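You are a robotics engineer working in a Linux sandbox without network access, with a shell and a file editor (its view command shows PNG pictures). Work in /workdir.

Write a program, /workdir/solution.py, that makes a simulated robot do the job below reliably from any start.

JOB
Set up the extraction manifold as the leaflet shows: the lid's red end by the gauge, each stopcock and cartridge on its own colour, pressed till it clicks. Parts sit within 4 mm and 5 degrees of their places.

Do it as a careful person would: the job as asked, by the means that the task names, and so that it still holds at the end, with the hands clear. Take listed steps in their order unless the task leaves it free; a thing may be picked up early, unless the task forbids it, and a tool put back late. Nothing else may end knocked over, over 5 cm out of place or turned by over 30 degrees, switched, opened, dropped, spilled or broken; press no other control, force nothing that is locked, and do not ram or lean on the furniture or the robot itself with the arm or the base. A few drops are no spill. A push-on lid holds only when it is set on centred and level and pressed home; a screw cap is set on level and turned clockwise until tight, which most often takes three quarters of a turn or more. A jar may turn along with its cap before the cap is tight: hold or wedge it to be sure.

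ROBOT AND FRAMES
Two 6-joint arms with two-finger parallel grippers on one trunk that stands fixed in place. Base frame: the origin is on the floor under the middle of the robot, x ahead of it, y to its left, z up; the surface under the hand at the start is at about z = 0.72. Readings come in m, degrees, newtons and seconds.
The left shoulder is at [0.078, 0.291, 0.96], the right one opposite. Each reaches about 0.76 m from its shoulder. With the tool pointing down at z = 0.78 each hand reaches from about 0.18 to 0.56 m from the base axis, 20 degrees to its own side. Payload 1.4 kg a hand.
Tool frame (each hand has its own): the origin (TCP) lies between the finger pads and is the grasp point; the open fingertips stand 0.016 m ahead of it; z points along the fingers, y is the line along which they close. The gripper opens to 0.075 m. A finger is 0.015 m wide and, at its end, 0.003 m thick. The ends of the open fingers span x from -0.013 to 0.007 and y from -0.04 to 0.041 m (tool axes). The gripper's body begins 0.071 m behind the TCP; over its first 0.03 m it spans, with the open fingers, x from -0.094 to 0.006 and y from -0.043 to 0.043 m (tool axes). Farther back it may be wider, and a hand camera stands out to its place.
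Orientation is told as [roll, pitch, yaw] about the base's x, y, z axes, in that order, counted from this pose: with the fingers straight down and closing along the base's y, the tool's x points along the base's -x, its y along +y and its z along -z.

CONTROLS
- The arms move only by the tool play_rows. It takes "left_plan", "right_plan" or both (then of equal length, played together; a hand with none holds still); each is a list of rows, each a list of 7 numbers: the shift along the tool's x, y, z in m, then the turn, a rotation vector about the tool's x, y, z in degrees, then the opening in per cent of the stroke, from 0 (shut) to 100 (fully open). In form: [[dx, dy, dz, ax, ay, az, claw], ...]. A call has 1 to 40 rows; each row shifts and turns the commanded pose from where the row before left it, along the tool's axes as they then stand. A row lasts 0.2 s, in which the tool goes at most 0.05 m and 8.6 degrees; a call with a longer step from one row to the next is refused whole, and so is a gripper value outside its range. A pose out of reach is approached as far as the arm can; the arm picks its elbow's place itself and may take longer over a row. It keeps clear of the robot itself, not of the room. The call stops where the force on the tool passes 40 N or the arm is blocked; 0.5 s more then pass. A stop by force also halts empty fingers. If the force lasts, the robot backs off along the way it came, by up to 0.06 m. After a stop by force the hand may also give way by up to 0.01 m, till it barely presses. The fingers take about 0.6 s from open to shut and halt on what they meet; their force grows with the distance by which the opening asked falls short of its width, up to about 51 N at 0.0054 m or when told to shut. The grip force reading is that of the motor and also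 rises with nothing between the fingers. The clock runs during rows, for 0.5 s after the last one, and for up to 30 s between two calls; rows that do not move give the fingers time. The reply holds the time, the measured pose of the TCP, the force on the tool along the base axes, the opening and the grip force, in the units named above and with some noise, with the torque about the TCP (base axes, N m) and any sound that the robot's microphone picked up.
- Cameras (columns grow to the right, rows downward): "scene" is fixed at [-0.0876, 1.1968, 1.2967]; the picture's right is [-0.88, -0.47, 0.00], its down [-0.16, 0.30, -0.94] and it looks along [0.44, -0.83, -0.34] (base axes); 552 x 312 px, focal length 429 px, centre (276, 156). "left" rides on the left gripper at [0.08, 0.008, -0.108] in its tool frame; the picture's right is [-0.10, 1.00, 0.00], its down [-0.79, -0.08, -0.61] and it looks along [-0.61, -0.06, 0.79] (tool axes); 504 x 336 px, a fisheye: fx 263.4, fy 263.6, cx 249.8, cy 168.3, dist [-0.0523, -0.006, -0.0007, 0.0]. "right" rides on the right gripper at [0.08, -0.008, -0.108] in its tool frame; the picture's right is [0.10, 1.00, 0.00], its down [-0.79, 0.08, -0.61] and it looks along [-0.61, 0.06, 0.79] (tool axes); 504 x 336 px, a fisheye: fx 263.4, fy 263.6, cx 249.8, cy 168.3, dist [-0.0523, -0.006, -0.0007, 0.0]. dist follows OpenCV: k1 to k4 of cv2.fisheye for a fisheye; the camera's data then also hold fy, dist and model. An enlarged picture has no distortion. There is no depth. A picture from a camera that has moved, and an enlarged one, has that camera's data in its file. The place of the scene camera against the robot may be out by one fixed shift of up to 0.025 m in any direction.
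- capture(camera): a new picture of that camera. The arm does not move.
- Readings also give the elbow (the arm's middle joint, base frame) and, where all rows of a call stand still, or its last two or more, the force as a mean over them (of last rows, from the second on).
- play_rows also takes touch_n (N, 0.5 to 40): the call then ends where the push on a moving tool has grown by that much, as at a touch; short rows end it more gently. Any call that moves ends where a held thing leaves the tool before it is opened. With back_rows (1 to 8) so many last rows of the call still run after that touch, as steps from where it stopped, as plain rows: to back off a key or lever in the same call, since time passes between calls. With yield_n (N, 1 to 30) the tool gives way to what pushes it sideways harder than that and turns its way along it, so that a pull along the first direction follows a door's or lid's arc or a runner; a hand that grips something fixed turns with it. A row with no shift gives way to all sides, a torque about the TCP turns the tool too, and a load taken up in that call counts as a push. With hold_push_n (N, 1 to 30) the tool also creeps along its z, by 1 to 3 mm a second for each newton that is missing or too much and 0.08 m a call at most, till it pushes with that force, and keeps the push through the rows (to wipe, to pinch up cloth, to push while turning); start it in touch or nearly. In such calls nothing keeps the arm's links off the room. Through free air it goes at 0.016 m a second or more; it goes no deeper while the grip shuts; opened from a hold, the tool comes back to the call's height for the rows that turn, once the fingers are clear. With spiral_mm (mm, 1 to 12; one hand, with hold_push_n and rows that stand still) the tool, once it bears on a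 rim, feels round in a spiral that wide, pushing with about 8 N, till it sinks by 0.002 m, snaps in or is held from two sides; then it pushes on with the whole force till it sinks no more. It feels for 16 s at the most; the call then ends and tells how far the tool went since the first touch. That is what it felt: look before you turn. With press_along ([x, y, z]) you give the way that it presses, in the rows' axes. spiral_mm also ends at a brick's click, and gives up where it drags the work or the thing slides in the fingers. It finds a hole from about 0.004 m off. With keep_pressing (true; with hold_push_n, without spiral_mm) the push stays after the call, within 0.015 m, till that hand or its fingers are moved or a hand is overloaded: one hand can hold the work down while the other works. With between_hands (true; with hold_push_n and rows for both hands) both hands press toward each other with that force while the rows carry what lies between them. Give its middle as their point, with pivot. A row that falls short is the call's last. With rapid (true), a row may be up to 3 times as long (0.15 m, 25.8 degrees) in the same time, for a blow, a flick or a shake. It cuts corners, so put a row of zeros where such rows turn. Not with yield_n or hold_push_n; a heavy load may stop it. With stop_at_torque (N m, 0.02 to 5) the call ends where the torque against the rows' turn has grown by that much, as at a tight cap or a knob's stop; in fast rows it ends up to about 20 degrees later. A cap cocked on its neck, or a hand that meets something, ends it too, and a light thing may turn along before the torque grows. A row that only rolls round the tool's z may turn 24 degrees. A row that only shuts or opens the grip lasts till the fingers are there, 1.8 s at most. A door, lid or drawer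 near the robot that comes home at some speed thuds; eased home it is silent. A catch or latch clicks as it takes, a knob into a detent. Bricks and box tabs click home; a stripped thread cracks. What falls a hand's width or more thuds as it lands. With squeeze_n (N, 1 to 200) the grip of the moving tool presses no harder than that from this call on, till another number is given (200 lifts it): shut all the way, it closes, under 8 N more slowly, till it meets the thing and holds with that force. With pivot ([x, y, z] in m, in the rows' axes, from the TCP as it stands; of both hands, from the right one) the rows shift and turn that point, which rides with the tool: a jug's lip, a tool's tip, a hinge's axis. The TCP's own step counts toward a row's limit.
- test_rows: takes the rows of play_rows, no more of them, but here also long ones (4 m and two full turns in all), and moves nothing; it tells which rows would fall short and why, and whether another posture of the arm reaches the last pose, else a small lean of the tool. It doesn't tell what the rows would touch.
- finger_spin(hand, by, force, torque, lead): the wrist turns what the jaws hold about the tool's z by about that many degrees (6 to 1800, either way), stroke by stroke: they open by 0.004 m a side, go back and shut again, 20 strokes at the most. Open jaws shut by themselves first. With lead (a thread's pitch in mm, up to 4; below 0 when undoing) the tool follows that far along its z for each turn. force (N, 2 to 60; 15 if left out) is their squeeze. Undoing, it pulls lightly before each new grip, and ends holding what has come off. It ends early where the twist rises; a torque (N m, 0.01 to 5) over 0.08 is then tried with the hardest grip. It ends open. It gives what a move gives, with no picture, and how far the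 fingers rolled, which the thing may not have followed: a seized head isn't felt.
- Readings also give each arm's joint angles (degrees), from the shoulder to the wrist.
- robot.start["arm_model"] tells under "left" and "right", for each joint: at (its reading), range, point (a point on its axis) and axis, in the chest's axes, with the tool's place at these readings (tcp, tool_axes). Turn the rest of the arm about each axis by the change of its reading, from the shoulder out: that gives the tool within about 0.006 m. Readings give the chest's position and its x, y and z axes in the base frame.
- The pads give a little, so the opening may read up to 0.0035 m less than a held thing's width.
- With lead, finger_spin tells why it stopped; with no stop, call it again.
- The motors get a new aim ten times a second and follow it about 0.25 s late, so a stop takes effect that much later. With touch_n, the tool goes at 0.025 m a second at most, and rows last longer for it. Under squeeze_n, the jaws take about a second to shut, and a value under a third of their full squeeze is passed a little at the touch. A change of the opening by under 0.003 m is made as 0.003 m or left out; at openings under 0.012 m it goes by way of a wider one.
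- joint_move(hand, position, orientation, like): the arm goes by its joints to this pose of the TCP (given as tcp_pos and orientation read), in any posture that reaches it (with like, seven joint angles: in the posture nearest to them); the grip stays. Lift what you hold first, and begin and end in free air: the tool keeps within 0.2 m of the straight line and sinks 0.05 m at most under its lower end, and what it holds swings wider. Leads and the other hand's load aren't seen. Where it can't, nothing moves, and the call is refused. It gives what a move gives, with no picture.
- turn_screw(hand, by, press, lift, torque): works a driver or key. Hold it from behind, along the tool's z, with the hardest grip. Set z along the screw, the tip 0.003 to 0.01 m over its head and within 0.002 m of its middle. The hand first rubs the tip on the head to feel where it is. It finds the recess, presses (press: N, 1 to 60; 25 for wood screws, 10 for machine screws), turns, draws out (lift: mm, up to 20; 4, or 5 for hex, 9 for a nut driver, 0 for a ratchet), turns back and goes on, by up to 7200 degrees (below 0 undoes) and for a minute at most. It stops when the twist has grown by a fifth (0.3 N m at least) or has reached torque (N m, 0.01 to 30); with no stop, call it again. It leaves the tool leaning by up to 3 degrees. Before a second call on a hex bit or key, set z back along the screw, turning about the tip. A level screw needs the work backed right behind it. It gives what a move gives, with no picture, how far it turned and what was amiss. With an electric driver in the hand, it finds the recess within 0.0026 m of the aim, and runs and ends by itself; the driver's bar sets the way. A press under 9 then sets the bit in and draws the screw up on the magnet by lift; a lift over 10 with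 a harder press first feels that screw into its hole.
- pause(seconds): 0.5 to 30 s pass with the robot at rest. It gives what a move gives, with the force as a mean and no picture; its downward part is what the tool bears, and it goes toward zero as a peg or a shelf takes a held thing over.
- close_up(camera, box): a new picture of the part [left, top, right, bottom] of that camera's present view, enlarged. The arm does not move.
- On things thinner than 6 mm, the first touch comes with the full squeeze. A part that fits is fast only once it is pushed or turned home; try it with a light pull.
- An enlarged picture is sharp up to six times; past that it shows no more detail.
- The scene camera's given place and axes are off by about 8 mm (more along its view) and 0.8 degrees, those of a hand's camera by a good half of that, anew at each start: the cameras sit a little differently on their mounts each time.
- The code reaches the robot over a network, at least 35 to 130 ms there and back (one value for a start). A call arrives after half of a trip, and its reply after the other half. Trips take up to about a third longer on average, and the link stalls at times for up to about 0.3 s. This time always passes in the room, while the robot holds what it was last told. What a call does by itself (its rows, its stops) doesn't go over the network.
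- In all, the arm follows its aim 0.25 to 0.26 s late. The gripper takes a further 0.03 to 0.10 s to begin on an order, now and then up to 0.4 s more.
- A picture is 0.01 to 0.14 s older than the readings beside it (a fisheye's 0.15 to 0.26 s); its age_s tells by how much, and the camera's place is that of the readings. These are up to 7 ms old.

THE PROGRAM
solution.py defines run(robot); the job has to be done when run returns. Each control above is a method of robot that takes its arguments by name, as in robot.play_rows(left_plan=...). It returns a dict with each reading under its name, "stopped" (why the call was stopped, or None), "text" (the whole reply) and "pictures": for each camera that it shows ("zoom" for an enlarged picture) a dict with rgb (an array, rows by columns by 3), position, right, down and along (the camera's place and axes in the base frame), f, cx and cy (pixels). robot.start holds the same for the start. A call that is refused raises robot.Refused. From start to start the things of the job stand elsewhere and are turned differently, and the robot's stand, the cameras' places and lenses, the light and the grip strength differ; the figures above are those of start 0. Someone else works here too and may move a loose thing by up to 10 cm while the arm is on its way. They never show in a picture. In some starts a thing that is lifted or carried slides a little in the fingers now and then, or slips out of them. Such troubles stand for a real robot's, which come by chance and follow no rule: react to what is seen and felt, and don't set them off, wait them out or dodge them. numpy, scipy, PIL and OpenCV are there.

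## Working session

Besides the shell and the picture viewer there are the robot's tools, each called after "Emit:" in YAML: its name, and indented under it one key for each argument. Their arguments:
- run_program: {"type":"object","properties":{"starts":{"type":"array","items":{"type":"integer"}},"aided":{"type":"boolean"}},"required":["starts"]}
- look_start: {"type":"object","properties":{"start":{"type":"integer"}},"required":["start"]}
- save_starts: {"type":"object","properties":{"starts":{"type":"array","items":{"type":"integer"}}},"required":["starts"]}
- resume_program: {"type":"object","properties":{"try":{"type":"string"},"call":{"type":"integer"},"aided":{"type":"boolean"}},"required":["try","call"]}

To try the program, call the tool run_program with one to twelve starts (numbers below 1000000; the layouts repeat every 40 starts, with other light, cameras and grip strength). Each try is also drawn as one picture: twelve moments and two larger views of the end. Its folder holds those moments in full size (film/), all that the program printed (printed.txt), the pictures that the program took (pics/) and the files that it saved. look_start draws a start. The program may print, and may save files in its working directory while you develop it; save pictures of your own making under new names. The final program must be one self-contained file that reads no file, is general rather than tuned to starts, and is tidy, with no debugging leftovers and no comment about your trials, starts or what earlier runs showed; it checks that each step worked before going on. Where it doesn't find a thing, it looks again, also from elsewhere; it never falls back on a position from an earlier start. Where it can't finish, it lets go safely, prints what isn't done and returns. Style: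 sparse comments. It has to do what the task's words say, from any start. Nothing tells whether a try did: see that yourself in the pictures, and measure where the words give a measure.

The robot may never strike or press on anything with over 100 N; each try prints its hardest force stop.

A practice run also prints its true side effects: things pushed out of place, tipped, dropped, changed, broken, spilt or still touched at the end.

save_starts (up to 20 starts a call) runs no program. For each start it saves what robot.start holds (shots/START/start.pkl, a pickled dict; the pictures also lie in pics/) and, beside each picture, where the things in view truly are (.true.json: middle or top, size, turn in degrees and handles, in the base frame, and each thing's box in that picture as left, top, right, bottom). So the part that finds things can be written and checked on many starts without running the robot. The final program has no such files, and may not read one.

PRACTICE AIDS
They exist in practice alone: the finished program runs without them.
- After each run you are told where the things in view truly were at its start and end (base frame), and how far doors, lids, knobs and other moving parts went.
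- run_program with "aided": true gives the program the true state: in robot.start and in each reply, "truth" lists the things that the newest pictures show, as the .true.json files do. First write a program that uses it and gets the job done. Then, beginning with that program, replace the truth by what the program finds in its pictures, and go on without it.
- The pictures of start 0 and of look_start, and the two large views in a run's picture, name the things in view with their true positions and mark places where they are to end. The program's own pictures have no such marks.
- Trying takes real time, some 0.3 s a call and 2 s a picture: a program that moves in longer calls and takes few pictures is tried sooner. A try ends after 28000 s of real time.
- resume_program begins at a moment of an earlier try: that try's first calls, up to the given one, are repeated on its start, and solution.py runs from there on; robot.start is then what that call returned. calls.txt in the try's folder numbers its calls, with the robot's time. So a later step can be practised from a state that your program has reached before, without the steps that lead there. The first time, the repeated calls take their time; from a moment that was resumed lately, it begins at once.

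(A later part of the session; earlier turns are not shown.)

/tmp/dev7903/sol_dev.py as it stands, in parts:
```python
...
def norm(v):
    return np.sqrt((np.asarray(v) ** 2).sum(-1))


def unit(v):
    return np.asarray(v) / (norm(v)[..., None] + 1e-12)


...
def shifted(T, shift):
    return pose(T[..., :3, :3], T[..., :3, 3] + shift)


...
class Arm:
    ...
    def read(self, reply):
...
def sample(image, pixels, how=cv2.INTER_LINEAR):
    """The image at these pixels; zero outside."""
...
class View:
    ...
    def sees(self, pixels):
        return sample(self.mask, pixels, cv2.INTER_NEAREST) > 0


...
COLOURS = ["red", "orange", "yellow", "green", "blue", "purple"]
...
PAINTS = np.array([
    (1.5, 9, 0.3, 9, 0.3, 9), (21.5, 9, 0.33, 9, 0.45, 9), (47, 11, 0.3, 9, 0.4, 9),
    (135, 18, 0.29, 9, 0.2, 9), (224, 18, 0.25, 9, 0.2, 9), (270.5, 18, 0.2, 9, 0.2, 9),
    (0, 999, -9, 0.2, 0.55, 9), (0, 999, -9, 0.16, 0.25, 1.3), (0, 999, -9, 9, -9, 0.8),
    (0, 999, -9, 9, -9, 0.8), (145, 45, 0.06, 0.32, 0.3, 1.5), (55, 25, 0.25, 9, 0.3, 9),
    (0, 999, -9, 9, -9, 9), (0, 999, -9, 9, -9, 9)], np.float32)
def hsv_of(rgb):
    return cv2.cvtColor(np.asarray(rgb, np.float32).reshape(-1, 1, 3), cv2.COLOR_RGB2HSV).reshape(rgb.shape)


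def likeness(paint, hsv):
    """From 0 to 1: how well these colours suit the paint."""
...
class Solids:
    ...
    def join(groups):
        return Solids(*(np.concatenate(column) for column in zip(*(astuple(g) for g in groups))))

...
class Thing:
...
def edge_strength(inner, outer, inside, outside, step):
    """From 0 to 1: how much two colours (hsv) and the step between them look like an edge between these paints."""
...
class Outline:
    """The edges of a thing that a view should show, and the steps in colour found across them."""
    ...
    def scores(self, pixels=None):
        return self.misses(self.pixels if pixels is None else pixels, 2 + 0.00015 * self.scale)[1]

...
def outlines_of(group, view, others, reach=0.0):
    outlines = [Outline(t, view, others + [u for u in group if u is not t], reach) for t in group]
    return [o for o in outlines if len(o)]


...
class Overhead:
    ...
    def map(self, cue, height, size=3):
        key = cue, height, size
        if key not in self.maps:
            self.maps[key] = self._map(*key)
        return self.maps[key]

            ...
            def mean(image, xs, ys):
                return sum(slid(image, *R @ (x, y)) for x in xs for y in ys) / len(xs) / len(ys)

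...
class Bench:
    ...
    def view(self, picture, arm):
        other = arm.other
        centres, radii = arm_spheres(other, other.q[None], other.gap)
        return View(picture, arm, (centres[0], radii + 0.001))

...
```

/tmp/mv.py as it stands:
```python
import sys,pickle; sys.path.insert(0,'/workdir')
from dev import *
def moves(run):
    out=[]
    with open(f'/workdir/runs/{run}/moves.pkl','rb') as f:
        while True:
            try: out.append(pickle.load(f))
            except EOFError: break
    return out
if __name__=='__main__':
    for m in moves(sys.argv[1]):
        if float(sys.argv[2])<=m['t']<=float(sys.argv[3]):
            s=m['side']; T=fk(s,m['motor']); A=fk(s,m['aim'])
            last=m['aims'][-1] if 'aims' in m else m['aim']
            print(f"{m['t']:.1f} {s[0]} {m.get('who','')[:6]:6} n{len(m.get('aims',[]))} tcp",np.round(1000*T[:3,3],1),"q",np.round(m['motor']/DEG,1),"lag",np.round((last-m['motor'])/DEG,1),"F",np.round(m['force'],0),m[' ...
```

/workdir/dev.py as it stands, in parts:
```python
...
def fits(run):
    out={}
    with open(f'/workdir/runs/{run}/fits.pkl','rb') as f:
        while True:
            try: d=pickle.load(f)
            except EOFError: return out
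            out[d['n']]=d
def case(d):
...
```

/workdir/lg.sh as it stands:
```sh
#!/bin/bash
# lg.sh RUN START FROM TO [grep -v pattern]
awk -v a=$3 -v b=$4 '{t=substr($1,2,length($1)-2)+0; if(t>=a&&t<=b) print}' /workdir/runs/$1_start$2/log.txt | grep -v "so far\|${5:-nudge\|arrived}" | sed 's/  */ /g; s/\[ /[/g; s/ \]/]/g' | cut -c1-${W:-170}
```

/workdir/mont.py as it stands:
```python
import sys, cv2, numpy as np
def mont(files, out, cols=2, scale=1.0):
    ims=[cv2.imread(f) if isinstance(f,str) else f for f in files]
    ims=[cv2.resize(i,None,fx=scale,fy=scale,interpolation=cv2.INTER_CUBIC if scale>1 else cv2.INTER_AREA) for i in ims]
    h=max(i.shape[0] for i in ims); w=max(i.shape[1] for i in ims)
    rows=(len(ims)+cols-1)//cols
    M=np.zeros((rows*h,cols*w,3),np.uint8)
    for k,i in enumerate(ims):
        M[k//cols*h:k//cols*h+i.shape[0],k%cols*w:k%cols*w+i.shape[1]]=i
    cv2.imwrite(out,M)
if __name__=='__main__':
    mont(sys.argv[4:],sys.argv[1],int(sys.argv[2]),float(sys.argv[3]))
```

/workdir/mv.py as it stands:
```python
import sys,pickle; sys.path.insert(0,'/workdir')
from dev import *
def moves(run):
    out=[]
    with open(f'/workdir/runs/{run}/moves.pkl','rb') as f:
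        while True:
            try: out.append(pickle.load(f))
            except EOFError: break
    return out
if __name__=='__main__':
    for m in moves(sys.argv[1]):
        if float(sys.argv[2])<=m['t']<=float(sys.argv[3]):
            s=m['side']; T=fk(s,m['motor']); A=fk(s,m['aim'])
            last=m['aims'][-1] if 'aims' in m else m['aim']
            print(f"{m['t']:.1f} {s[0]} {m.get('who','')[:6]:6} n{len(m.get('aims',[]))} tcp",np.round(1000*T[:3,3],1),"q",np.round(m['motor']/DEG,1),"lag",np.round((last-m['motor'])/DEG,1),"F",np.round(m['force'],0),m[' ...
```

```bash
cd /workdir && W=150 ./lg.sh 018 11 150 284 "nudge\|arrived\|travel\|watch\|aimed\|dipped\|anchored"; echo; W=150 ./lg.sh 018 7 50 221 "nudge\|arrived\|travel\|watch\|aimed\|dipped\|anchored\|sight carrier" | head -40
```

```text
[150] PECK carrier tank 7 [11.2 -13.17 2.43]
[151] fit18 sight carrier q0.50 0.48/860 0.55/246 [-0.19 -0.08 -0.06] [-0.1 0.03 -0.06]
[151] fit18 sight tank q0.63 0.62/109 0.73/38 [-0.48 -0.22 0.18] [0.88 -0.43 -0.6]
[153] fit19 sight carrier q0.49 0.47/846 0.56/269 [0.23 -0.12 -0.04] [-0.28 -0.17 0.05]
[153] fit19 sight tank q0.50 0.67/97 0.14/38 [1.44 0.63 1.42] [-0.17 0.23 0.85]
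[157] PECK carrier tank 8 [14.27 -1.7 0.29]
[158] fit20 sight carrier q0.49 0.46/863 0.57/269 [0.01 -0.29 0.23] [-0.09 -0.29 -0.18]
[158] fit20 sight tank q0.46 0.64/102 0.21/62 [-0.65 -2.55 0.39] [0.33 0. -0.04]
[161] fit21 sight carrier q0.51 0.49/811 0.57/274 [-0.61 1.7 0.25] [2.49 0.42 0.22]
[161] fit21 sight tank q0.54 0.57/116 0.53/40 [-0.99 0.59 1.94] [-0.52 -0.35 -1.79]
[168] PECK carrier tank 9 [-0.05 -11.44 -0.65]
[169] fit22 sight carrier q0.52 0.51/825 0.56/275 [-0.1 0.13 0.13] [0.24 0.01 -0.04]
[169] fit22 sight tank q0.65 0.64/102 0.77/40 [-0.3 0.47 -2.6] [-0.09 -0.33 0.73]
[171] fit23 sight carrier q0.54 0.54/817 0.57/274 [0.29 -0.16 -0.23] [-0.18 -0.13 0.07]
[171] fit23 sight tank q0.45 0.64/101 0.04/40 [-2.15 -6.52 5.85] [0.35 0.19 0.58]
[176] PECK carrier tank 10 [2.62 4.49 -7.11]
[182] fit24 sight carrier q0.44 0.96/61 0.35/308 [0.19 -1.71 0.18] [-0.16 0.03 -0.55]
[182] fit24 sight tank q0.46 0.58/182 0.23/78 [6.59 -7.08 1.04] [0.55 0.24 -1.58]
[182] TROUBLE the carrier is not where it was [0.48 0.15 0.76]
[200] fit25 search carrier q0.84 0.89/300 0.76/203 0.87/101 [-13.47 24.05 -5.79] [1.84 -2.7 -179.06]
[200] leg left 3.638 tilt 10 [3.63 2.19 71.35] w0.032 to tank [0.47 0.16 0.73]
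[207] fit26 spot carrier q0.89 [4.14 -8.18 5.49] [0.25 0.1 -0.13]
[207] leg left 3.706 tilt 10 [3.63 2.19 71.35] w0.032 to tank [0.47 0.15 0.73]
[210] fit27 spot carrier q0.87 0.90/260 0.85/248 [0.18 -0.5 -0.04] [0.09 0.06 -0.02]
[220] shut 0 [0.61 -0. 10.26] 0.02993
[220] TROUBLE the fingers did not close on the carrier [0.46 0.17 0.76]
[224] leg left 3.589 tilt 10 [3.63 2.19 71.35] w0.032 to tank [0.47 0.15 0.73]
[225] fit28 spot carrier q0.77 [-0.79 -0.91 5.96] [0.2 -0.44 -0.05]
[227] fit29 spot carrier q0.89 0.93/267 0.85/238 [3.72 -0.58 -0.46] [-0.07 0.29 0.02]
[237] shut 0 [1.74 -0. 7.54] 1.37
[237] TROUBLE the fingers did not close on the carrier [0.46 0.17 0.76]
[238] SAYS stopped in row 2 (left hand): the force on the tool passed its limit at 40 N (the readings are from after the stop); the commanded pose is 
[242] leg left 5.328 tilt 10 [3.63 2.19 71.35] w0.032 to tank [0.47 0.15 0.73]
[243] fit30 spot carrier q0.93 [1.67 -0.31 5.1] [0.07 0.18 0.01]
[245] fit31 spot carrier q0.89 0.94/261 0.85/242 [0.71 -0.07 0.61] [0.05 0.09 0.07]
[254] shut 0.0322 [-2.57 -0. 7.34] 0.02479
[259] fit32 hold carrier q0.51 [0.33 0.29 -0.03] [-0.16 -0.16 0.28]
[259] seat 0.126 tank 0 0
[265] fit33 sight carrier q0.50 0.49/847 0.58/209 [0.02 -0.98 -0.11] [-1.94 0.1 -0.02]
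[265] fit33 sight tank q0.56 0.45/98 0.89/40 [-7.83 10.53 1.47] [0.38 -0.28 0.96]
[265] seat 0.1756 tank 0 0
[267] fit34 sight carrier q0.53 0.52/827 0.61/213 [-0.08 0.66 0.06] [1.2 0.06 0.06]
[267] fit34 sight tank q0.71 0.66/84 0.89/41 [-0.96 0.43 1.88] [0.55 0.54 -0.14]
[274] PECK carrier tank 0 [1.94 -1.95 -5.23]
[279] lowered [-0.25 9.56 0.42]
[284] fit35 sight carrier q0.84 1.00/59 0.82/303 [1.08 -7.01 -4.31] [0.51 -0.17 0.32]
[284] fit35 sight tank q0.41 0.36/184 0.56/79 [1. 0.21 -2.59] [-0.18 -0.12 0.23]
[284] SEATED carrier [-0.05 6.75 -1.75] [-0.69 0.06 0.08]
[284] CHECKPOINT carrier call 236 cpu 33 wall 431
[284] == vial 0 6
[284] leg left 0.2185 tilt 15 [-4.13 4.13 92.11] w0.016 to carrier [0.52 0.16 0.73]

[56] fit1 spot carrier q0.78 [4.89 2.76 3.06] [0.22 -0.31 0.16]
[57] fit2 spot carrier q0.64 0.53/307 0.78/244 [-1.81 -1.71 -3.21] [-0.01 0.17 -0.05]
[66] shut 0.0317 [0.02 -0. 0.66] -0.1496
[68] fit3 hold carrier q0.73 [-0.42 -0.78 0.42] [0.03 0.01 -0.49]
[68] seat 0.397 tank 0 0
[80] fit4 sight tank q0.54 0.55/99 0.59/31 [-0.88 -1.83 1.32] [-0.18 -0.55 0.09]
[84] fit5 sight tank q0.58 0.53/155 0.76/63 [0.24 -0.05 1.54] [-0.35 0.16 -0.17]
[88] PECK carrier tank 0 [5.94 1.33 -5.63]
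[90] fit6 sight tank q0.61 0.56/116 0.79/49 [0.1 1.99 0.2] [-0.62 0.34 0.34]
[94] fit7 sight tank q0.63 0.60/121 0.85/32 [0.89 -0.52 -2.18] [0.06 -0.25 -0.44]
[101] PECK carrier tank 1 [1.48 -2.7 -2.51]
[102] fit8 sight tank q0.59 0.55/128 0.84/31 [-0.57 0.48 0.21] [0.18 0.02 -0.09]
[111] PECK carrier tank 2 [14.65 0.25 -5.66]
[112] fit9 sight tank q0.58 0.52/115 0.75/59 [-0.42 0.07 2.08] [-0.38 0.19 0.14]
[118] fit10 sight tank q0.58 0.54/162 0.86/32 [1.54 1.21 -3.22] [0.71 -0.34 0.01]
[126] PECK carrier tank 3 [-3.45 1.76 -0.19]
[127] fit11 sight tank q0.55 0.51/148 0.70/63 [-1.23 -0.85 2.64] [-0.33 0.26 0.41]
[134] PECK carrier tank 4 [7.48 -0.18 -4.47]
[135] fit12 sight tank q0.56 0.53/116 0.68/59 [-0.26 -1.28 0.69] [-0.39 0.05 -0.58]
[141] fit13 sight tank q0.59 0.56/158 0.88/32 [0.69 0.14 -3.14] [0.61 -0.27 -0.07]
[145] PECK carrier tank 5 [2.7 -2.15 -1.17]
[147] fit14 sight tank q0.57 0.51/122 0.87/32 [-0.2 1.77 0.01] [0.11 -0.07 0.03]
[150] fit15 sight tank q0.55 0.51/158 0.68/62 [0.79 0.36 -1.12] [0.17 0.56 0.67]
[156] PECK carrier tank 6 [-0.45 2.06 1.19]
[157] fit16 sight tank q0.53 0.48/135 0.67/63 [-0.9 -0.61 0.5] [-0.11 0.37 -0.11]
[160] fit17 sight tank q0.57 0.52/145 0.90/31 [-0.4 -1.11 0.31] [0.07 -0.67 -0.7]
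[164] PECK carrier tank 7 [5.5 -1.1 0.01]
[165] fit18 sight tank q0.54 0.48/130 0.90/31 [1.07 1.96 0.13] [-0.2 -0.16 0.2]
[173] PECK carrier tank 8 [9.73 1.94 0.69]
[175] fit19 sight tank q0.53 0.56/110 0.50/59 [-0.01 -2.72 1.6] [-0.65 0.2 1.13]
[179] fit20 sight tank q0.55 0.54/265 0.65/53 [-1.58 -0.35 0.68] [0.5 -0.45 -1.3]
[182] PECK carrier tank 9 [-4.41 -2.74 -2.07]
[184] fit21 sight tank q0.57 0.52/159 0.90/31 [1.44 3.08 -2.46] [0.39 -0.16 0.08]
[185] fit22 sight tank q0.58 0.58/109 0.67/33 [-0.65 -0.98 1.44] [-0.88 0.85 1.]
[191] PECK carrier tank 10 [-0.7 5.17 0.09]
[192] fit23 sight tank q0.61 0.57/112 0.85/32 [0.62 -0.87 0.32] [-0.31 0.34 0.48]
[196] fit24 sight tank q0.58 0.54/167 0.84/32 [-0.47 -1.09 -1.08] [0.48 -0.64 -1.11]
[203] PECK carrier tank 11 [2.47 -6.6 -1.18]
[203] TROUBLE the carrier did not go in [0.44 0.22 0.87]
[204] seat 0.2777 tank 0 0
```

```bash
cd /workdir && cat > t74.py <<'E'
import glob,re,sys,numpy as np
n=0
for d in sorted(glob.glob(f'runs/{sys.argv[1]}_start*'),key=lambda d:int(d.split('start')[1])):
    L=open(d+'/log.txt').read().splitlines(); aim=[]
    for i,l in enumerate(L):
        w=l.replace('[',' ').replace(']',' ').split()
        if len(w)<2: continue
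        if w[1]=='==': name=' '.join(w[2:4])
        if w[1]=='leg': leg=w[2][0]+w[5][:4]+' c'+w[3]; aim=[]
        if w[1]=='aimed': aim.append(w[2:])
        if w[1].startswith('fit') and w[2]=='spot': f=w[1]
        if w[1]=='shut':
            n+=1; m=np.array(w[2:],float); a=np.array(aim[-1],float); bad='TROUBLE' in L[i+1]
            if bad or np.hypot(m[1],m[3])>3.5 or np.hypot(a[1],a[2])>2.5: print(d[9:],w[0],f,name,leg,'aim',a[1:3],'gap',m[0],'miss',m[[1,3,4]],'FAIL'*bad)
print(n)
E
python3 t74.py 018
```

```text
start0 527 fit54 orange stopcock l70 c4.949 aim [ 0.73 -1.09] gap 0.0118 miss [-0.95   -3.58   -0.4265] 
start2 1007 fit115 purple stopcock r-180 c6.868 aim [0.11 1.01] gap 0.0403 miss [-0.82  -3.45  -1.073] 
start3 759 fit83 yellow stopcock l-60 c6.156 aim [ 2.69 -7.81] gap 0.0 miss [-3.63   0.77  -1.347] FAIL
start3 932 fit101 green stopcock l62 c1.173 aim [ 0.6  -1.34] gap 0.0119 miss [-1.44  -3.99  -2.124] 
start4 769 fit87 green stopcock r-180 c9.451 aim [-3.26  2.74] gap 0.0 miss [-15.02    7.45   -3.296] FAIL
start4 789 fit89 green stopcock r-180 c10.22 aim [-0.1   7.13] gap 0.0 miss [-12.84    9.33   -3.436] FAIL
start5 68 fit2 carrier 4 l10 c3.161 aim [ 0.01 -1.23] gap 0.0333 miss [-0.02    -5.24     0.03117] 
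start6 1179 fit136 red cartridge r-50 c10.3 aim [-0.11  4.23] gap 0.0131 miss [ 5.07  -7.31  -2.396] 
start6 1552 fit170 blue cartridge r80 c7.619 aim [3.31 0.02] gap 0.0139 miss [-0.35   -0.69   -0.3422] 
start7 1242 fit145 orange cartridge l-50 c1.528 aim [-0.16 -1.06] gap 0.0137 miss [ 10.74  -10.78    1.394] 
start7 1294 fit150 yellow cartridge l-30 c1.3 aim [ 0.44 -0.68] gap 0.0137 miss [ 2.67  -4.49  -0.558] 
start7 1441 fit165 blue cartridge l-42 c1.906 aim [ 1.42 -2.47] gap 0.0133 miss [-1.53 -0.72 -0.58] 
start9 1356 fit143 orange cartridge r-60 c8.403 aim [-5.47  1.24] gap 0.0 miss [11.41   0.94   2.992] FAIL
start9 1495 fit157 green cartridge r-50 c2.672 aim [11.49  3.67] gap 0.0 miss [24.76  18.56   4.505] FAIL
start9 1533 fit161 green cartridge r-50 c1.79 aim [12.8   4.17] gap 0.0 miss [24.31  16.75   3.882] FAIL
start9 1551 fit163 green cartridge r-50 c2.005 aim [10.84  2.02] gap 0.0 miss [20.59  19.98   3.472] FAIL
start9 1569 fit165 green cartridge r-50 c1.903 aim [-3.73  2.  ] gap 0.0136 miss [6.91  1.1   1.567] 
start10 348 fit45 lid 0 l50 c5.528 aim [-0.78  0.79] gap 0.0274 miss [10.25    1.91    0.2081] 
start11 220 fit27 carrier 0 l10 c3.706 aim [ 5.08 -3.89] gap 0.0 miss [ 0.61    10.26     0.02993] FAIL
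start11 237 fit29 carrier 0 l10 c3.589 aim [ 3.24 -3.44] gap 0.0 miss [1.74 7.54 1.37] FAIL
start11 254 fit31 carrier 0 l10 c5.328 aim [ 6.45 -3.28] gap 0.0322 miss [-2.57     7.34     0.02479] 
start11 1193 fit146 orange cartridge l-60 c5.136 aim [ 3.96 -5.79] gap 0.0136 miss [-1.59    3.99   -0.3547] 
301
```

```bash
cd /workdir/runs && python3 /workdir/mont.py /workdir/v/a.png 4 0.75 018_start3/f083_spot1.jpg 018_start4/f087_spot1.jpg 018_start7/f145_spot1.jpg 018_start9/f157_spot1.jpg 018_start9/f161_spot1.jpg 018_start9/f165_spot1.jpg 018_start10/f045_spot1.jpg 018_start11/f146_spot1.jpg; cd ..; python3 mv.py 018_start9 1486 1495;  python3 mv.py 018_start7 1232 1243; python3 mv.py 018_start10 338 349
```

```text
1486.0 r follow n5 tcp [ 524.9 -419.1  767.9] q [ -6.6  52.   80.9  37.3 126.4  72.9] lag [ 0.3  2.2  0.  -1.   0.8  1.1] F [-2. -0.  5.] 0.0249 
1488.1 r follow n6 tcp [ 527.6 -422.5  766.2] q [ -6.1  52.6  81.   35.8 129.   72.9] lag [-0.3  4.3  0.9 -3.3 -2.2  0.5] F [-1.  2. 12.] 0.0252 
1489.2 r nudge  n2 tcp [ 527.7 -422.5  766. ] q [ -6.1  52.7  81.   35.8 129.   72.9] lag [-0.4  4.2  0.9 -3.4 -2.4  1.4] F [-4.  2. 12.] 0.0252 
1490.2 r nudge  n2 tcp [ 527.8 -422.2  765.8] q [ -6.1  52.7  81.   35.8 129.   73.1] lag [-0.4  4.2  0.9 -3.4 -2.9  1.8] F [-6.  2. 13.] 0.0252 
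1492.6 r follow n9 tcp [ 527.4 -422.6  765.2] q [ -5.5  53.6  79.9  36.8 130.9  73.1] lag [-0.8  5.2  0.9 -1.6 -2.6  0.6] F [-7.  4. 15.] 0.0252 
1494.6 r grip   n6 tcp [ 523.8 -426.5  764.8] q [ -5.6  54.2  79.3  38.  132.3  73. ] lag [-0.7  4.6  1.5 -2.7 -4.   0.7] F [-7.  3. 14.] 0.0 
1232.5 l        n0 tcp [ 456.9 -104.3  847.8] q [  60.8   67.2   50.3   51.5  135.8 -100.3] lag [-0.5  0.7  1.2 -1.   1.   0. ] F [ 0. -1.  2.] 0.0302 
1234.1 l follow n4 tcp [ 462.8 -100.4  820.8] q [  60.1   69.6   52.1   46.6  135.9 -100.9] lag [-0.4  1.3  0.9 -0.9  1.1 -0.7] F [ 1. -1.  2.] 0.0302 
1235.4 l nudge  n2 tcp [ 461.4 -101.6  817.1] q [  60.1   69.9   51.5   47.2  134.6 -100.5] lag [-0.4  0.9 -1.6  1.  -1.   0.6] F [-4.  9.  1.] 0.0302 
1237.2 l follow n6 tcp [ 461.6 -102.6  789.3] q [  60.1   73.7   50.3   44.9  134.5 -100.3] lag [-0.3  0.9 -0.3 -1.6 -0.3  0.1] F [-3.  7.  2.] 0.0302 
1238.2 l follow n2 tcp [ 460.8 -101.7  782.3] q [  60.1   74.7   49.9   44.9  134.5 -100.2] lag [-0.3  0.7  0.1 -0.7 -0.1 -0.1] F [-4. 10.  2.] 0.0302 
1239.2 l nudge  n2 tcp [ 464.6 -107.5  793.2] q [  60.1   74.4   48.2   45.3  134.6 -100.3] lag [-0.3 -2.   1.8 -1.1 -0.2  0. ] F [-2.  4. -1.] 0.0302 
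1240.2 l nudge  n2 tcp [ 462.1 -103.4  771.1] q [  60.1   77.3   47.    45.5  134.5 -100.2] lag [-0.3 -0.8  3.  -1.3 -0.1 -0.1] F [-2.  4.  1.] 0.0302 
1242.2 l grip   n6 tcp [ 461.8 -103.3  772.5] q [  60.1   77.4   46.3   46.5  134.5 -100.2] lag [-0.3 -1.   3.6 -2.3 -0.1 -0.1] F [-4.  9.  2.] 0.0137 
338.8 l nudge  n2 tcp [618.7 -90.1 795.6] q [31.1 74.8 41.9 10.9 71.9 -9.3] lag [-0.3  1.2 -0.1  0.5 -0.6 -0.5] F [-11.   6.   2.] 0.0479 
339.8 l nudge  n2 tcp [616.8 -89.5 793.3] q [31.1 74.9 41.8 11.5 71.9 -8.6] lag [-0.3  1.1 -0.   0.7 -0.6  0.6] F [-7.  5.  2.] 0.0479 
341.3 l follow n5 tcp [621.1 -92.4 776.6] q [31.2 77.8 40.6  8.6 71.9 -8.6] lag [-0.1  1.6 -0.4 -0.8 -0.3  0.4] F [-4.  2.  2.] 0.0479 
342.3 l nudge  n2 tcp [619.4 -90.9 777.5] q [31.2 77.8 39.6 10.6 71.9 -9.3] lag [-0.1  1.6 -1.1  1.1 -0.3 -0.4] F [-11.   7.   3.] 0.0479 
343.3 l nudge  n2 tcp [618.9 -90.7 776.9] q [31.2 77.9 39.4 11.  71.9 -9.4] lag [-0.1  1.5 -0.9  1.2 -0.3 -0.4] F [-6.  3.  2.] 0.0479 
344.6 l follow n4 tcp [617.3 -90.2 769.5] q [31.2 78.7 39.1 11.  71.9 -9.4] lag [-0.   1.7 -0.3  0.3 -0.  -0.1] F [-1.  0.  2.] 0.0479 
345.6 l nudge  n2 tcp [616.  -89.2 764. ] q [31.2 79.1 39.3 10.9 71.9 -9.4] lag [-0.   1.5 -0.5  0.4 -0.1 -0.1] F [-4.  3.  1.] 0.0479 
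346.6 l nudge  n2 tcp [620.5 -91.  776.7] q [31.1 78.5 38.3 11.4 71.9 -9.4] lag [ 0.1 -1.8  0.5 -0.1 -0.  -0.1] F [-3.  2. -1.] 0.0479 
348.5 l grip   n6 tcp [619.8 -91.5 777.2] q [31.2 78.5 38.1 11.7 71.7 -9.4] lag [ 0.  -1.8  0.7 -0.4  0.1 -0.1] F [ 1. -1. -0.] 0.0274 
```

View /workdir/v/a.png

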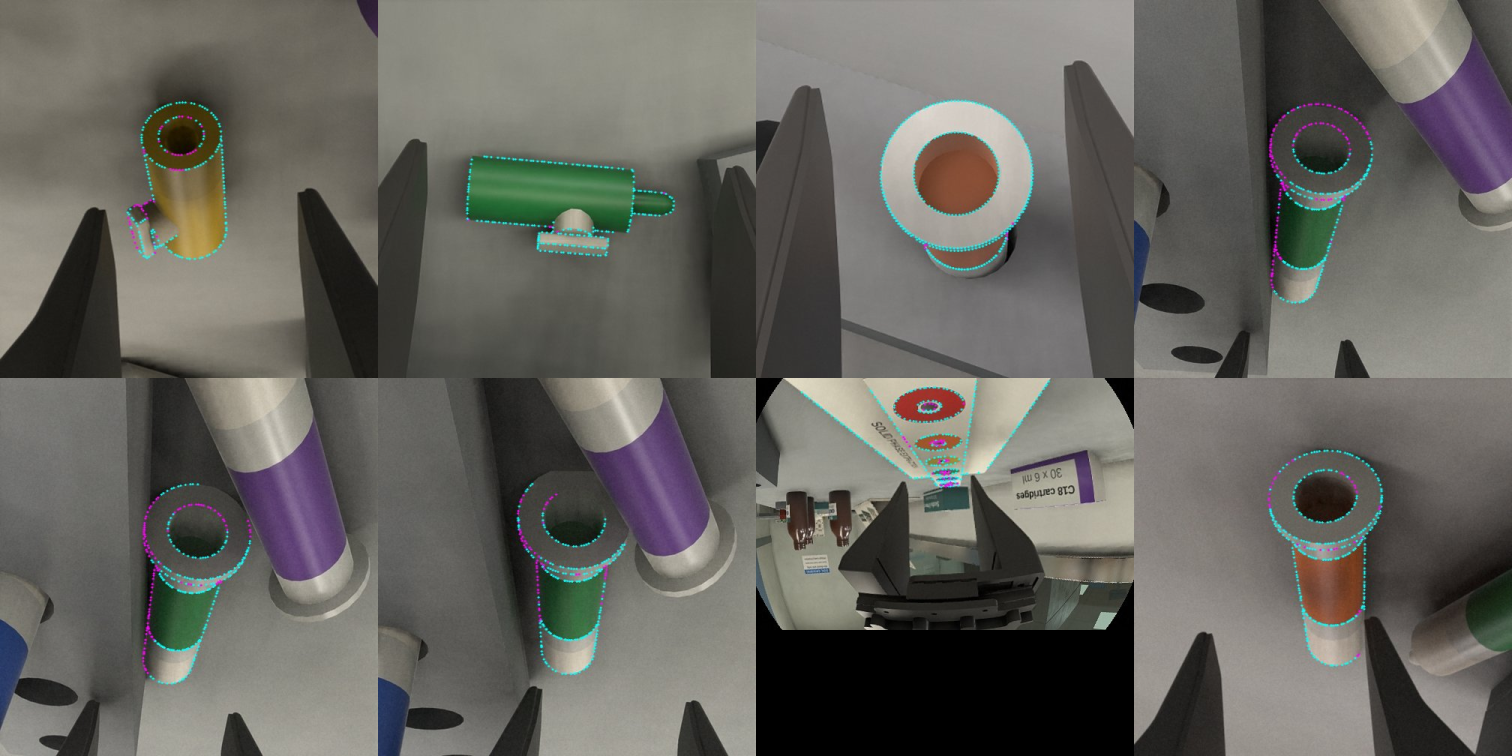

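```bash
cd /workdir && W=150 ./lg.sh 018 2 690 830 "nudge\|arrived\|travel\|watch\|aimed\|dipped\|anchored"; W=150 ./lg.sh 018 1 750 830 "nudge\|arrived\|travel\|watch\|aimed\|dipped\|anchored"; W=150 ./lg.sh 018 4 1075 1125 "nudge\|arrived\|travel\|watch\|aimed\|dipped\|anchored"
```

```text
[690] fit82 sight green stopcock q0.37 0.45/97 0.34/157 [-0.97 -1.61 -0.78] [0.44 -0.29 -0.8]
[690] fit82 sight lid q0.57 0.57/406 0.57/290 [1.04 -2.12 0.59] [0.81 -0.35 -0.17]
[696] fit83 sight green stopcock q0.40 0.41/100 0.41/129 [-0.81 -1.19 -0.67] [0.28 -0.29 -0.54]
[696] fit83 sight lid q0.58 0.62/376 0.52/235 [-0.54 0.81 0.41] [-0.11 -0.06 0.43]
[702] PECK stopcock lid 0 [-0.27 -0.83 -11.06]
[703] lowered [0.36 -0.1 -1.23]
[707] fit84 sight green stopcock q0.29 0.19/137 0.41/120 [0.47 2.96 1.73] [-0.37 -1.38 -21.95]
[707] fit84 sight lid q0.58 0.57/479 0.61/198 [0.77 2.8 0.52] [0.53 0.26 -0.93]
[707] TROUBLE the green stopcock is not where it was [0.4 0.15 0.87]
[725] fit85 search green stopcock q0.41 0.55/31 0.32/36 0.45/27 [3.69 -1.76 -2.38] [-0.31 -0.59 4.95]
[737] fit86 search green stopcock q0.35 0.45/17 [53.11 -50.26 -22.12] [61.74 -97.45 -115.85]
[757] fit87 search green stopcock q0.52 0.52/54 0.65/24 [1.09 -2.22 1.4] [-0.05 -0.44 1.07]
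[757] leg left 0.4315 tilt 30 [2.53 -9.46 39.53] w0.013 to lid [0.4 0.15 0.85]
[762] fit88 spot green stopcock q0.46 [-0.52 2.5 1.55] [-1.51 0.25 -0.68]
[764] fit89 spot green stopcock q0.35 0.47/232 0.25/229 [0.26 -0.26 0.6] [-0.02 -0.22 -0.03]
[764] TROUBLE the green stopcock is not where it was [0.4 0.14 0.87]
[776] fit90 search green stopcock q0.42 0.56/32 0.41/36 0.05/5 [-0.36 0.28 -2.12] [2.21 -0.23 3.42]
[789] fit91 search green stopcock q0.39 0.58/29 0.06/11 [-1.46 2.31 -0.93] [1.56 -0.1 16.08]
[806] fit92 search green stopcock q0.46 0.49/42 0.52/16 [0.84 0.16 -1.06] [1.87 1.78 -89.96]
[806] leg left 0.5366 tilt 15 [6.31 -2.62 46.11] w0.013 to lid [0.4 0.15 0.85]
[810] fit93 spot green stopcock q0.56 [-1.44 2.68 3.17] [-1.41 -1.86 91.14]
[810] leg left 0.374 tilt 30 [3.75 -9.05 39.53] w0.013 to lid [0.4 0.15 0.85]
[813] fit94 spot green stopcock q0.48 [-1.87 2.18 2.77] [-0.22 -0.19 -0.59]
[815] fit95 spot green stopcock q0.39 0.47/219 0.32/223 [0.82 -1.01 0.33] [-0.12 -0.23 0.38]
[815] TROUBLE the green stopcock is not where it was [0.4 0.14 0.87]
[828] fit96 search green stopcock q0.40 0.51/33 0.31/36 0.61/6 [1.11 -0.8 -1.27] [-0.4 -0.93 -7.82]
[750] fit91 sight green stopcock q0.38 0.33/80 0.42/156 [0.74 0.15 -0.08] [0.04 0.83 0.75]
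[750] fit91 sight lid q0.57 0.59/586 0.56/515 [0.34 -1.65 -4.51] [0.16 -0.25 -0.76]
[755] PECK stopcock lid 0 [-0.59 0. -8.74]
[756] lowered [-0.03 -0.17 0.88]
[760] fit92 sight green stopcock q0.47 0.38/102 0.54/172 [-1.19 0.4 0.63] [-0.24 -0.36 4.38]
[760] fit92 sight lid q0.60 0.59/686 0.61/564 [-1.54 0.11 -0.67] [-0.1 0.02 0.17]
[760] SEATED green stopcock [-0.53 0.09 1.3] [0.35 0.22 4.2]
[760] leg left 0.3087 tilt 30 [3.75 -9.05 39.53] w0.013 to lid [0.46 0.17 0.86]
[769] fit93 spot green stopcock q0.26 [-4.21 0.07 -2.17] [-0.36 0.2 0.02]
[769] TROUBLE the green stopcock is not where it was [0.46 0.17 0.88]
[782] fit94 search green stopcock q0.45 0.54/38 0.40/44 0.52/18 [0.23 -1. -3.07] [-0.3 -0.29 1.54]
[782] leg left 0.4571 tilt 30 [3.75 -9.05 39.53] w0.013 to lid [0.46 0.17 0.86]
[789] fit95 spot green stopcock q0.30 [-1.1 0.54 1.39] [-0.14 -0.03 -1.48]
[789] TROUBLE the green stopcock is not where it was [0.46 0.17 0.87]
[802] fit96 search green stopcock q0.48 0.59/35 0.45/34 0.43/17 [-0.1 0.41 -0.22] [0.87 0.32 -0.56]
[802] leg left 0.6394 tilt 15 [1.77 -6.6 46.11] w0.013 to lid [0.46 0.17 0.86]
[808] fit97 spot green stopcock q0.57 [-2.11 1.08 2.02] [-0.36 0.3 -1.23]
[810] fit98 spot green stopcock q0.44 0.59/230 0.29/219 [0.95 -0.03 0.66] [-0.39 -0.4 -0.16]
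[818] shut 0.0111 [2.11 -0. 1.37] -0.2322
[820] fit99 hold green stopcock q0.38 [0.05 -0.76 -1.28] [-1.79 1.13 -7.65]
[820] seat 0.2076 lid 0 0
[826] fit100 sight green stopcock q0.45 0.45/91 0.46/168 [-0.15 -0.73 -1.36] [-0.24 2.54 -6.78]
[826] fit100 sight lid q0.66 0.67/629 0.64/536 [-0.45 -0.11 -3.45] [0.2 0.07 0.58]
[826] seat 0.154 lid 0 0
[828] fit101 sight green stopcock q0.45 0.42/85 0.47/167 [0.18 -0.67 -0.76] [0.32 0.41 -0.26]
[828] fit101 sight lid q0.64 0.66/656 0.63/534 [-0.57 -0.96 -0.74] [-0.14 0.21 -0.47]
[1078] PECK stopcock lid 0 [-2.66 0.65 -9.69]
[1080] lowered [-2.33 1.4 0.34]
[1084] fit118 sight green stopcock q0.38 0.37/142 0.40/155 [-4.11 -1.78 1.07] [0.68 0.62 -38.52]
[1084] fit118 sight lid q0.33 0.07/514 0.71/356 [1.7 6.14 -1.3] [0.3 0.1 -0.08]
[1084] TROUBLE the green stopcock is not where it was [0.44 0.14 0.88]
[1100] fit119 search green stopcock q0.51 0.59/45 0.49/52 0.53/22 [-3. -1.26 1.41] [0.05 -0.28 -36.6]
[1100] leg left 0.4366 tilt -0 [0.78 -2.9 42.] w0.013 to lid [0.44 0.14 0.86]
[1106] fit120 spot green stopcock q0.56 [0.15 3.18 -5.65] [-0.1 0.68 -1.2]
[1108] fit121 spot green stopcock q0.56 0.61/236 0.52/241 [0.55 -0.36 -0.13] [-0.26 -0.28 -0.14]
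[1115] shut 0.0116 [-1.22 0. -1.16] -1.58
[1117] fit122 hold green stopcock q0.29 [0.11 -0. -0.24] [-1.2 -0.13 0.74]
[1117] seat 0.3128 lid 0 0
[1123] fit123 sight green stopcock q0.48 0.53/70 0.48/149 [0.12 -0.17 -0.35] [-0.81 0.98 1.24]
[1123] fit123 sight lid q0.54 0.56/567 0.53/447 [-2.95 0.27 -5.42] [-0.2 -0.04 -0.03]
[1123] seat 0.1585 lid 0 0
```

```bash
cd /workdir/runs && python3 /workdir/mont.py /workdir/v/a.png 4 0.75 018_start2/f083_sight0.jpg 018_start2/f083_sight1.jpg 018_start2/f084_sight0.jpg 018_start2/f084_sight1.jpg 018_start2/f089_spot1.jpg 018_start1/f093_spot0.jpg 018_start4/f118_sight0.jpg 018_start4/f122_hold0.jpg; cd ..; sed -n 1,150p src/35_shapes.py | grep -n -A22 "^def hsv_of\|^COLOURS"
```

```text
3:COLOURS = ["red", "orange", "yellow", "green", "blue", "purple"]
4-WHITE, GREY, DARK, AMBER, GLASS, BRASS, GLOSS, OWN = range(6, 14)
5-UNKNOWN = -1
6-
7-# Each paint's hue and its width, least and most saturation, least and most brightness.
8-PAINTS = np.array([
9-    (1.5, 9, 0.3, 9, 0.3, 9), (21.5, 9, 0.33, 9, 0.45, 9), (47, 11, 0.3, 9, 0.4, 9),
10-    (135, 18, 0.29, 9, 0.2, 9), (224, 18, 0.25, 9, 0.2, 9), (270.5, 18, 0.2, 9, 0.2, 9),
11-    (0, 999, -9, 0.2, 0.55, 9), (0, 999, -9, 0.16, 0.25, 1.3), (0, 999, -9, 9, -9, 0.8),
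12-    (0, 999, -9, 9, -9, 0.8), (145, 45, 0.06, 0.32, 0.3, 1.5), (55, 25, 0.25, 9, 0.3, 9),
13-    (0, 999, -9, 9, -9, 9), (0, 999, -9, 9, -9, 9)], np.float32)
14-
15-
16:def hsv_of(rgb):
17-    return cv2.cvtColor(np.asarray(rgb, np.float32).reshape(-1, 1, 3), cv2.COLOR_RGB2HSV).reshape(rgb.shape)
18-
19-
20-def likeness(paint, hsv):
21-    """From 0 to 1: how well these colours suit the paint."""
22-    hue, width, least, most, dimmest, brightest = np.moveaxis(PAINTS[paint], -1, 0)
23-    h, s, v = np.moveaxis(hsv, -1, 0)
24-    margin = np.minimum((width - abs((h - hue + 180) % 360 - 180)) / (0.6 * width), (most - s) / 0.08)
25-    margin = np.minimum(margin, (s - least) / (0.4 * abs(least)))
26-    return np.clip(0.5 + np.minimum(margin, np.minimum(v - dimmest, brightest - v) / 0.16), 0, 1)
27-
28-
29-@dataclass
30-class Solids:
31-    """Boxes (size: half lengths) and round solids (size: lower radius, upper radius, half height)."""
32-    pose: np.ndarray
33-    size: np.ndarray
34-    round: np.ndarray
35-    paint: np.ndarray
36-    mark: np.ndarray
37-
38-    @staticmethod
```

View /workdir/v/a.png

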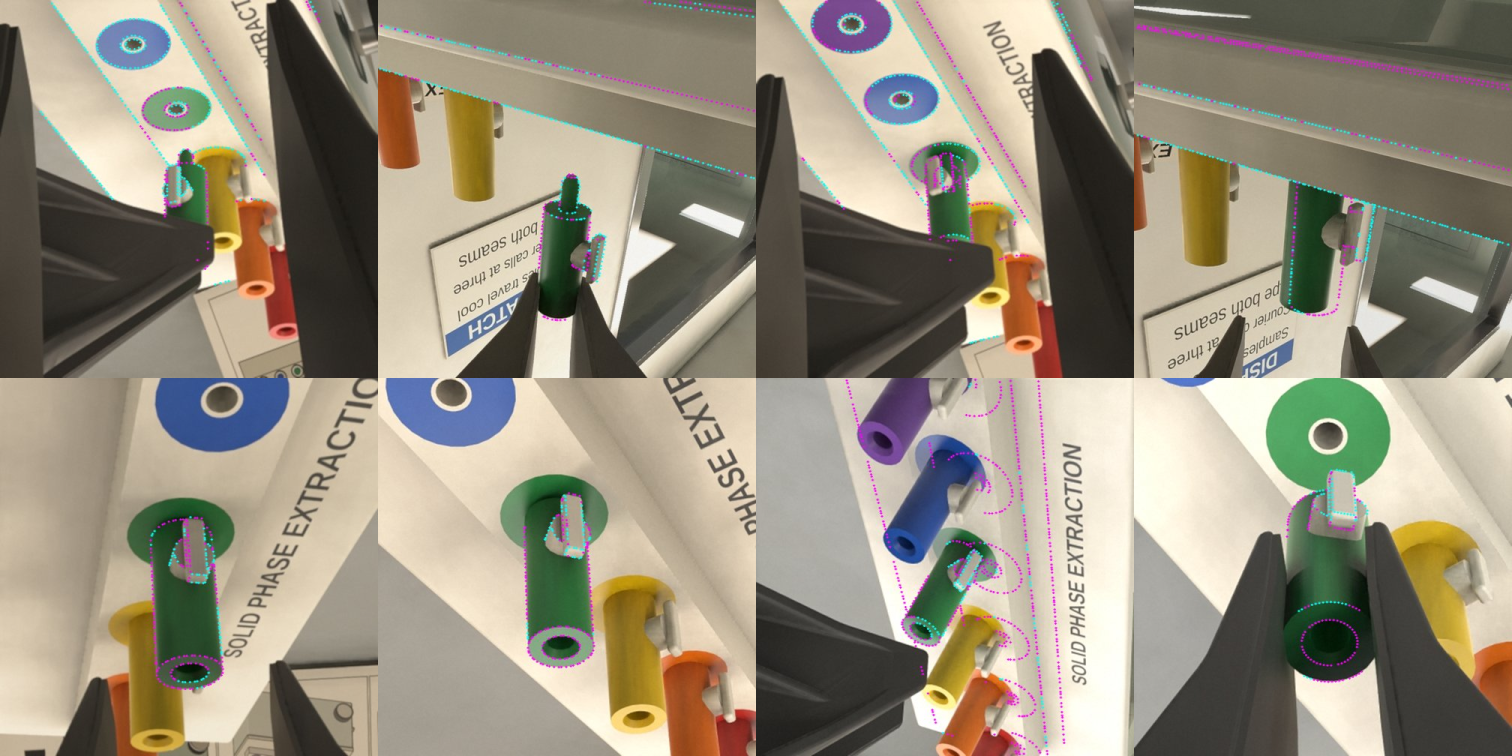

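```bash
cd /workdir && cat > t75.py <<'E'
from dev import *
import collections
D=collections.defaultdict(list)
for s in range(12):
    if s in (5,8): continue
    F=fits(f'018_start{s}'); row_=collections.defaultdict(list)
    for n,d in F.items():
        if d['label'] in('spot','hold','sight') and d['found'] and d['found'][0]['kind']=='stopcock' and d['q'][0]>.25 and n%2==0:
            th,V,O=case(d); t=replace(th[0],pose=d['found'][0]['pose']); v=V[-1]
            for o in outlines_of([t],v,O):
                m=(o.paint[0]==t.colour)&(o.paint[1]!=t.colour)
                if m.sum()>5:
                    h=hsv_of(sample(v.balanced,o.pixels[m]-2*o.normal[m])); D[t.colour].append(h); row_[t.colour].append(h)
    print(s,V[-1].arm.cast,*[f"{COLOURS[c][0]}{np.median(np.concatenate(row_[c]),0).round(2)}" for c in (3,4,5) if row_[c]])
for c in sorted(D):
    h=np.concatenate(D[c]); h[:,0]=(h[:,0]-PAINTS[c,0]+180)%360-180
    print(COLOURS[c],len(h),'like',likeness(c,np.concatenate(D[c])).mean().round(2),*[np.percentile(h[:,k],[5,15,50,85,95]).round(2) for k in range(3)])
E
python3 t75.py
```

```text
0 [1.04 1.02 0.94] g[131.59   0.38   0.64] b[225.31   0.48   0.72] p[271.16   0.35   0.62]
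1 [1.06 1.01 0.93] g[130.38   0.38   0.7 ] b[225.37   0.48   0.68] p[270.95   0.36   0.71]
2 [1.06 1.02 0.93] g[121.17   0.29   0.69] b[225.48   0.43   0.94] p[270.86   0.37   0.65]
3 [1.05 1.02 0.92] g[132.3    0.46   0.62] b[224.82   0.49   0.71] p[270.2    0.36   0.58]
4 [1.02 1.01 0.97] g[133.81   0.42   0.68] b[225.18   0.45   0.66] p[266.9    0.31   0.7 ]
6 [1.04 1.01 0.95] g[133.28   0.35   0.59] b[225.6    0.48   0.81] p[271.78   0.38   0.6 ]
7 [1.02 1.   0.97] g[134.92   0.33   0.65] b[226.53   0.43   0.72] p[267.65   0.36   0.73]
9 [1.02 1.02 0.96] g[126.34   0.33   0.62] b[225.66   0.46   0.79] p[267.81   0.31   0.76]
10 [1.02 1.02 0.96] g[133.74   0.43   0.63] b[224.67   0.45   0.89] p[269.96   0.39   0.58]
11 [1.04 1.   0.96] g[128.07   0.36   0.58] b[226.31   0.49   0.62] p[272.83   0.37   0.59]
red 4880 like 0.91 [-1.64 -0.    1.58  4.59  7.25] [0.24 0.42 0.56 0.68 0.74] [0.45 0.58 0.79 1.03 1.21]
orange 5495 like 0.9 [-5.86 -3.5  -1.43  0.72  2.71] [0.23 0.47 0.64 0.75 0.81] [0.55 0.71 0.92 1.15 1.32]
yellow 4877 like 0.94 [-7.23 -4.48 -2.26 -0.67  0.11] [0.37 0.51 0.62 0.73 0.79] [0.54 0.69 0.94 1.16 1.34]
green 4465 like 0.68 [-43.73 -22.03  -3.33   0.57   2.31] [0.13 0.23 0.39 0.53 0.59] [0.34 0.46 0.64 0.8  1.02]
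blue 4363 like 0.87 [-2.07 -0.84  1.6   5.73 13.27] [0.13 0.3  0.47 0.62 0.67] [0.37 0.48 0.72 0.95 1.17]
purple 4342 like 0.85 [-5.42 -2.86  0.27  6.08 24.13] [0.12 0.22 0.36 0.46 0.51] [0.3  0.42 0.64 0.85 0.98]
```

```bash
cd /workdir && cat > t76.py <<'E'
from dev import *
import collections, sol_dev as M
K=[2]
def steps(self, span):
        k=K[0] if self.scale>1500 else 2
        span+=k-2
        ticks = np.arange(-span, span + 1.0)
        line = self.pixels[:, None] + ticks[:, None] * self.normal[:, None]
        aside = self.normal[:, None] @ [[0, 1], [-1, 0]]
        rgb = sum(sample(self.view.balanced, line + s * aside) for s in (-1, 0, 1)) / 3
        hsv, seen = hsv_of(rgb), self.view.sees(line)
        if k>2: rgb=rgb[:,k-2:2-k]
        slope = norm(rgb[:, 2:] - rgb[:, :-2])
        before, peak, after = slope[:, :-2], slope[:, 1:-1], slope[:, 2:]
        tops = (peak > before) & (peak >= after) & seen[:, :-2*k] & seen[:, 2*k:]
        self.strength = tops * edge_strength(*self.paint[:, :, None], hsv[:, :-2*k], hsv[:, 2*k:], peak)
        self.places = ticks[k:-k] + np.clip((after - before) / (4 * peak - 2 * (after + before) + 1e-9), -0.5, 0.5)
M.Outline._find_steps=steps
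D=collections.defaultdict(list)
for s in (0,1,2,4,7,9):
    for n,d in fits(f'018_start{s}').items():
        if d['label'] in('spot','hold','sight') and n%2==0:
            th,V,O=case(d); shown=[Thing(**{k:x for k,x in t.items()}) for t in d['found']]
            for t in shown[:2]:
              for v in V:
                r=[]
                for k in 2,3,4:
                    K[0]=k
                    for off in 0,.004:
                        os_=outlines_of([replace(t,pose=shifted(t.pose,off*unit(np.array([1,.7,.3]))))],v,O+[u for u in shown if u is not t],.001)
                        r.append(sum(o.scores().sum() for o in os_)/(5+sum(map(len,os_))))
                if os_ and len(os_[0])>30: D[str(t) if t.kind=='stopcock' else t.kind].append(r+[os_[0].scale])
for k,r in sorted(D.items()):
    r=np.array(r); print(f"{k:16}",len(r),'med',np.median(r[:,0:6:2],0).round(2),'p10',np.percentile(r[:,0:6:2],10,0).round(2),'wrong',np.median(r[:,1:6:2],0).round(2),np.percentile(r[:,6],[10,50,90]).round())
E
python3 t76.py
```

```text
blue stopcock    60 med [0.68 0.69 0.69] p10 [0.46 0.47 0.47] wrong [0.06 0.06 0.06] [4197. 6159. 7927.]
carrier          168 med [0.79 0.79 0.79] p10 [0.72 0.72 0.71] wrong [0.16 0.16 0.16] [1448. 2977. 4027.]
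cartridge        158 med [0.78 0.77 0.77] p10 [0.46 0.45 0.45] wrong [0.09 0.08 0.08] [3766. 4899. 8622.]
cartridge rack   5 med [0.71 0.7  0.69] p10 [0.67 0.66 0.63] wrong [0.08 0.08 0.08] [4015. 5538. 6227.]
green stopcock   57 med [0.49 0.55 0.55] p10 [0.36 0.4  0.41] wrong [0.06 0.06 0.06] [4108. 5847. 7529.]
lid              244 med [0.67 0.66 0.64] p10 [0.54 0.54 0.53] wrong [0.08 0.08 0.08] [1619. 3915. 5519.]
orange stopcock  65 med [0.69 0.7  0.7 ] p10 [0.5  0.5  0.48] wrong [0.07 0.06 0.06] [4156. 6029. 7379.]
purple stopcock  40 med [0.63 0.63 0.63] p10 [0.48 0.5  0.51] wrong [0.06 0.06 0.06] [4157. 5775. 7401.]
red stopcock     52 med [0.63 0.65 0.64] p10 [0.45 0.44 0.43] wrong [0.07 0.07 0.06] [4134. 6027. 7503.]
stopcock rack    8 med [0.71 0.71 0.7 ] p10 [0.66 0.65 0.63] wrong [0.16 0.16 0.16] [3842. 4389. 7446.]
tank             45 med [0.54 0.54 0.54] p10 [0.47 0.47 0.47] wrong [0.12 0.12 0.12] [1048. 1198. 1266.]
vial             192 med [0.71 0.71 0.71] p10 [0.56 0.55 0.55] wrong [0.12 0.12 0.12] [3487. 4007. 5315.]
yellow stopcock  52 med [0.63 0.64 0.64] p10 [0.4 0.4 0.4] wrong [0.06 0.06 0.06] [4153. 6176. 7460.]
```

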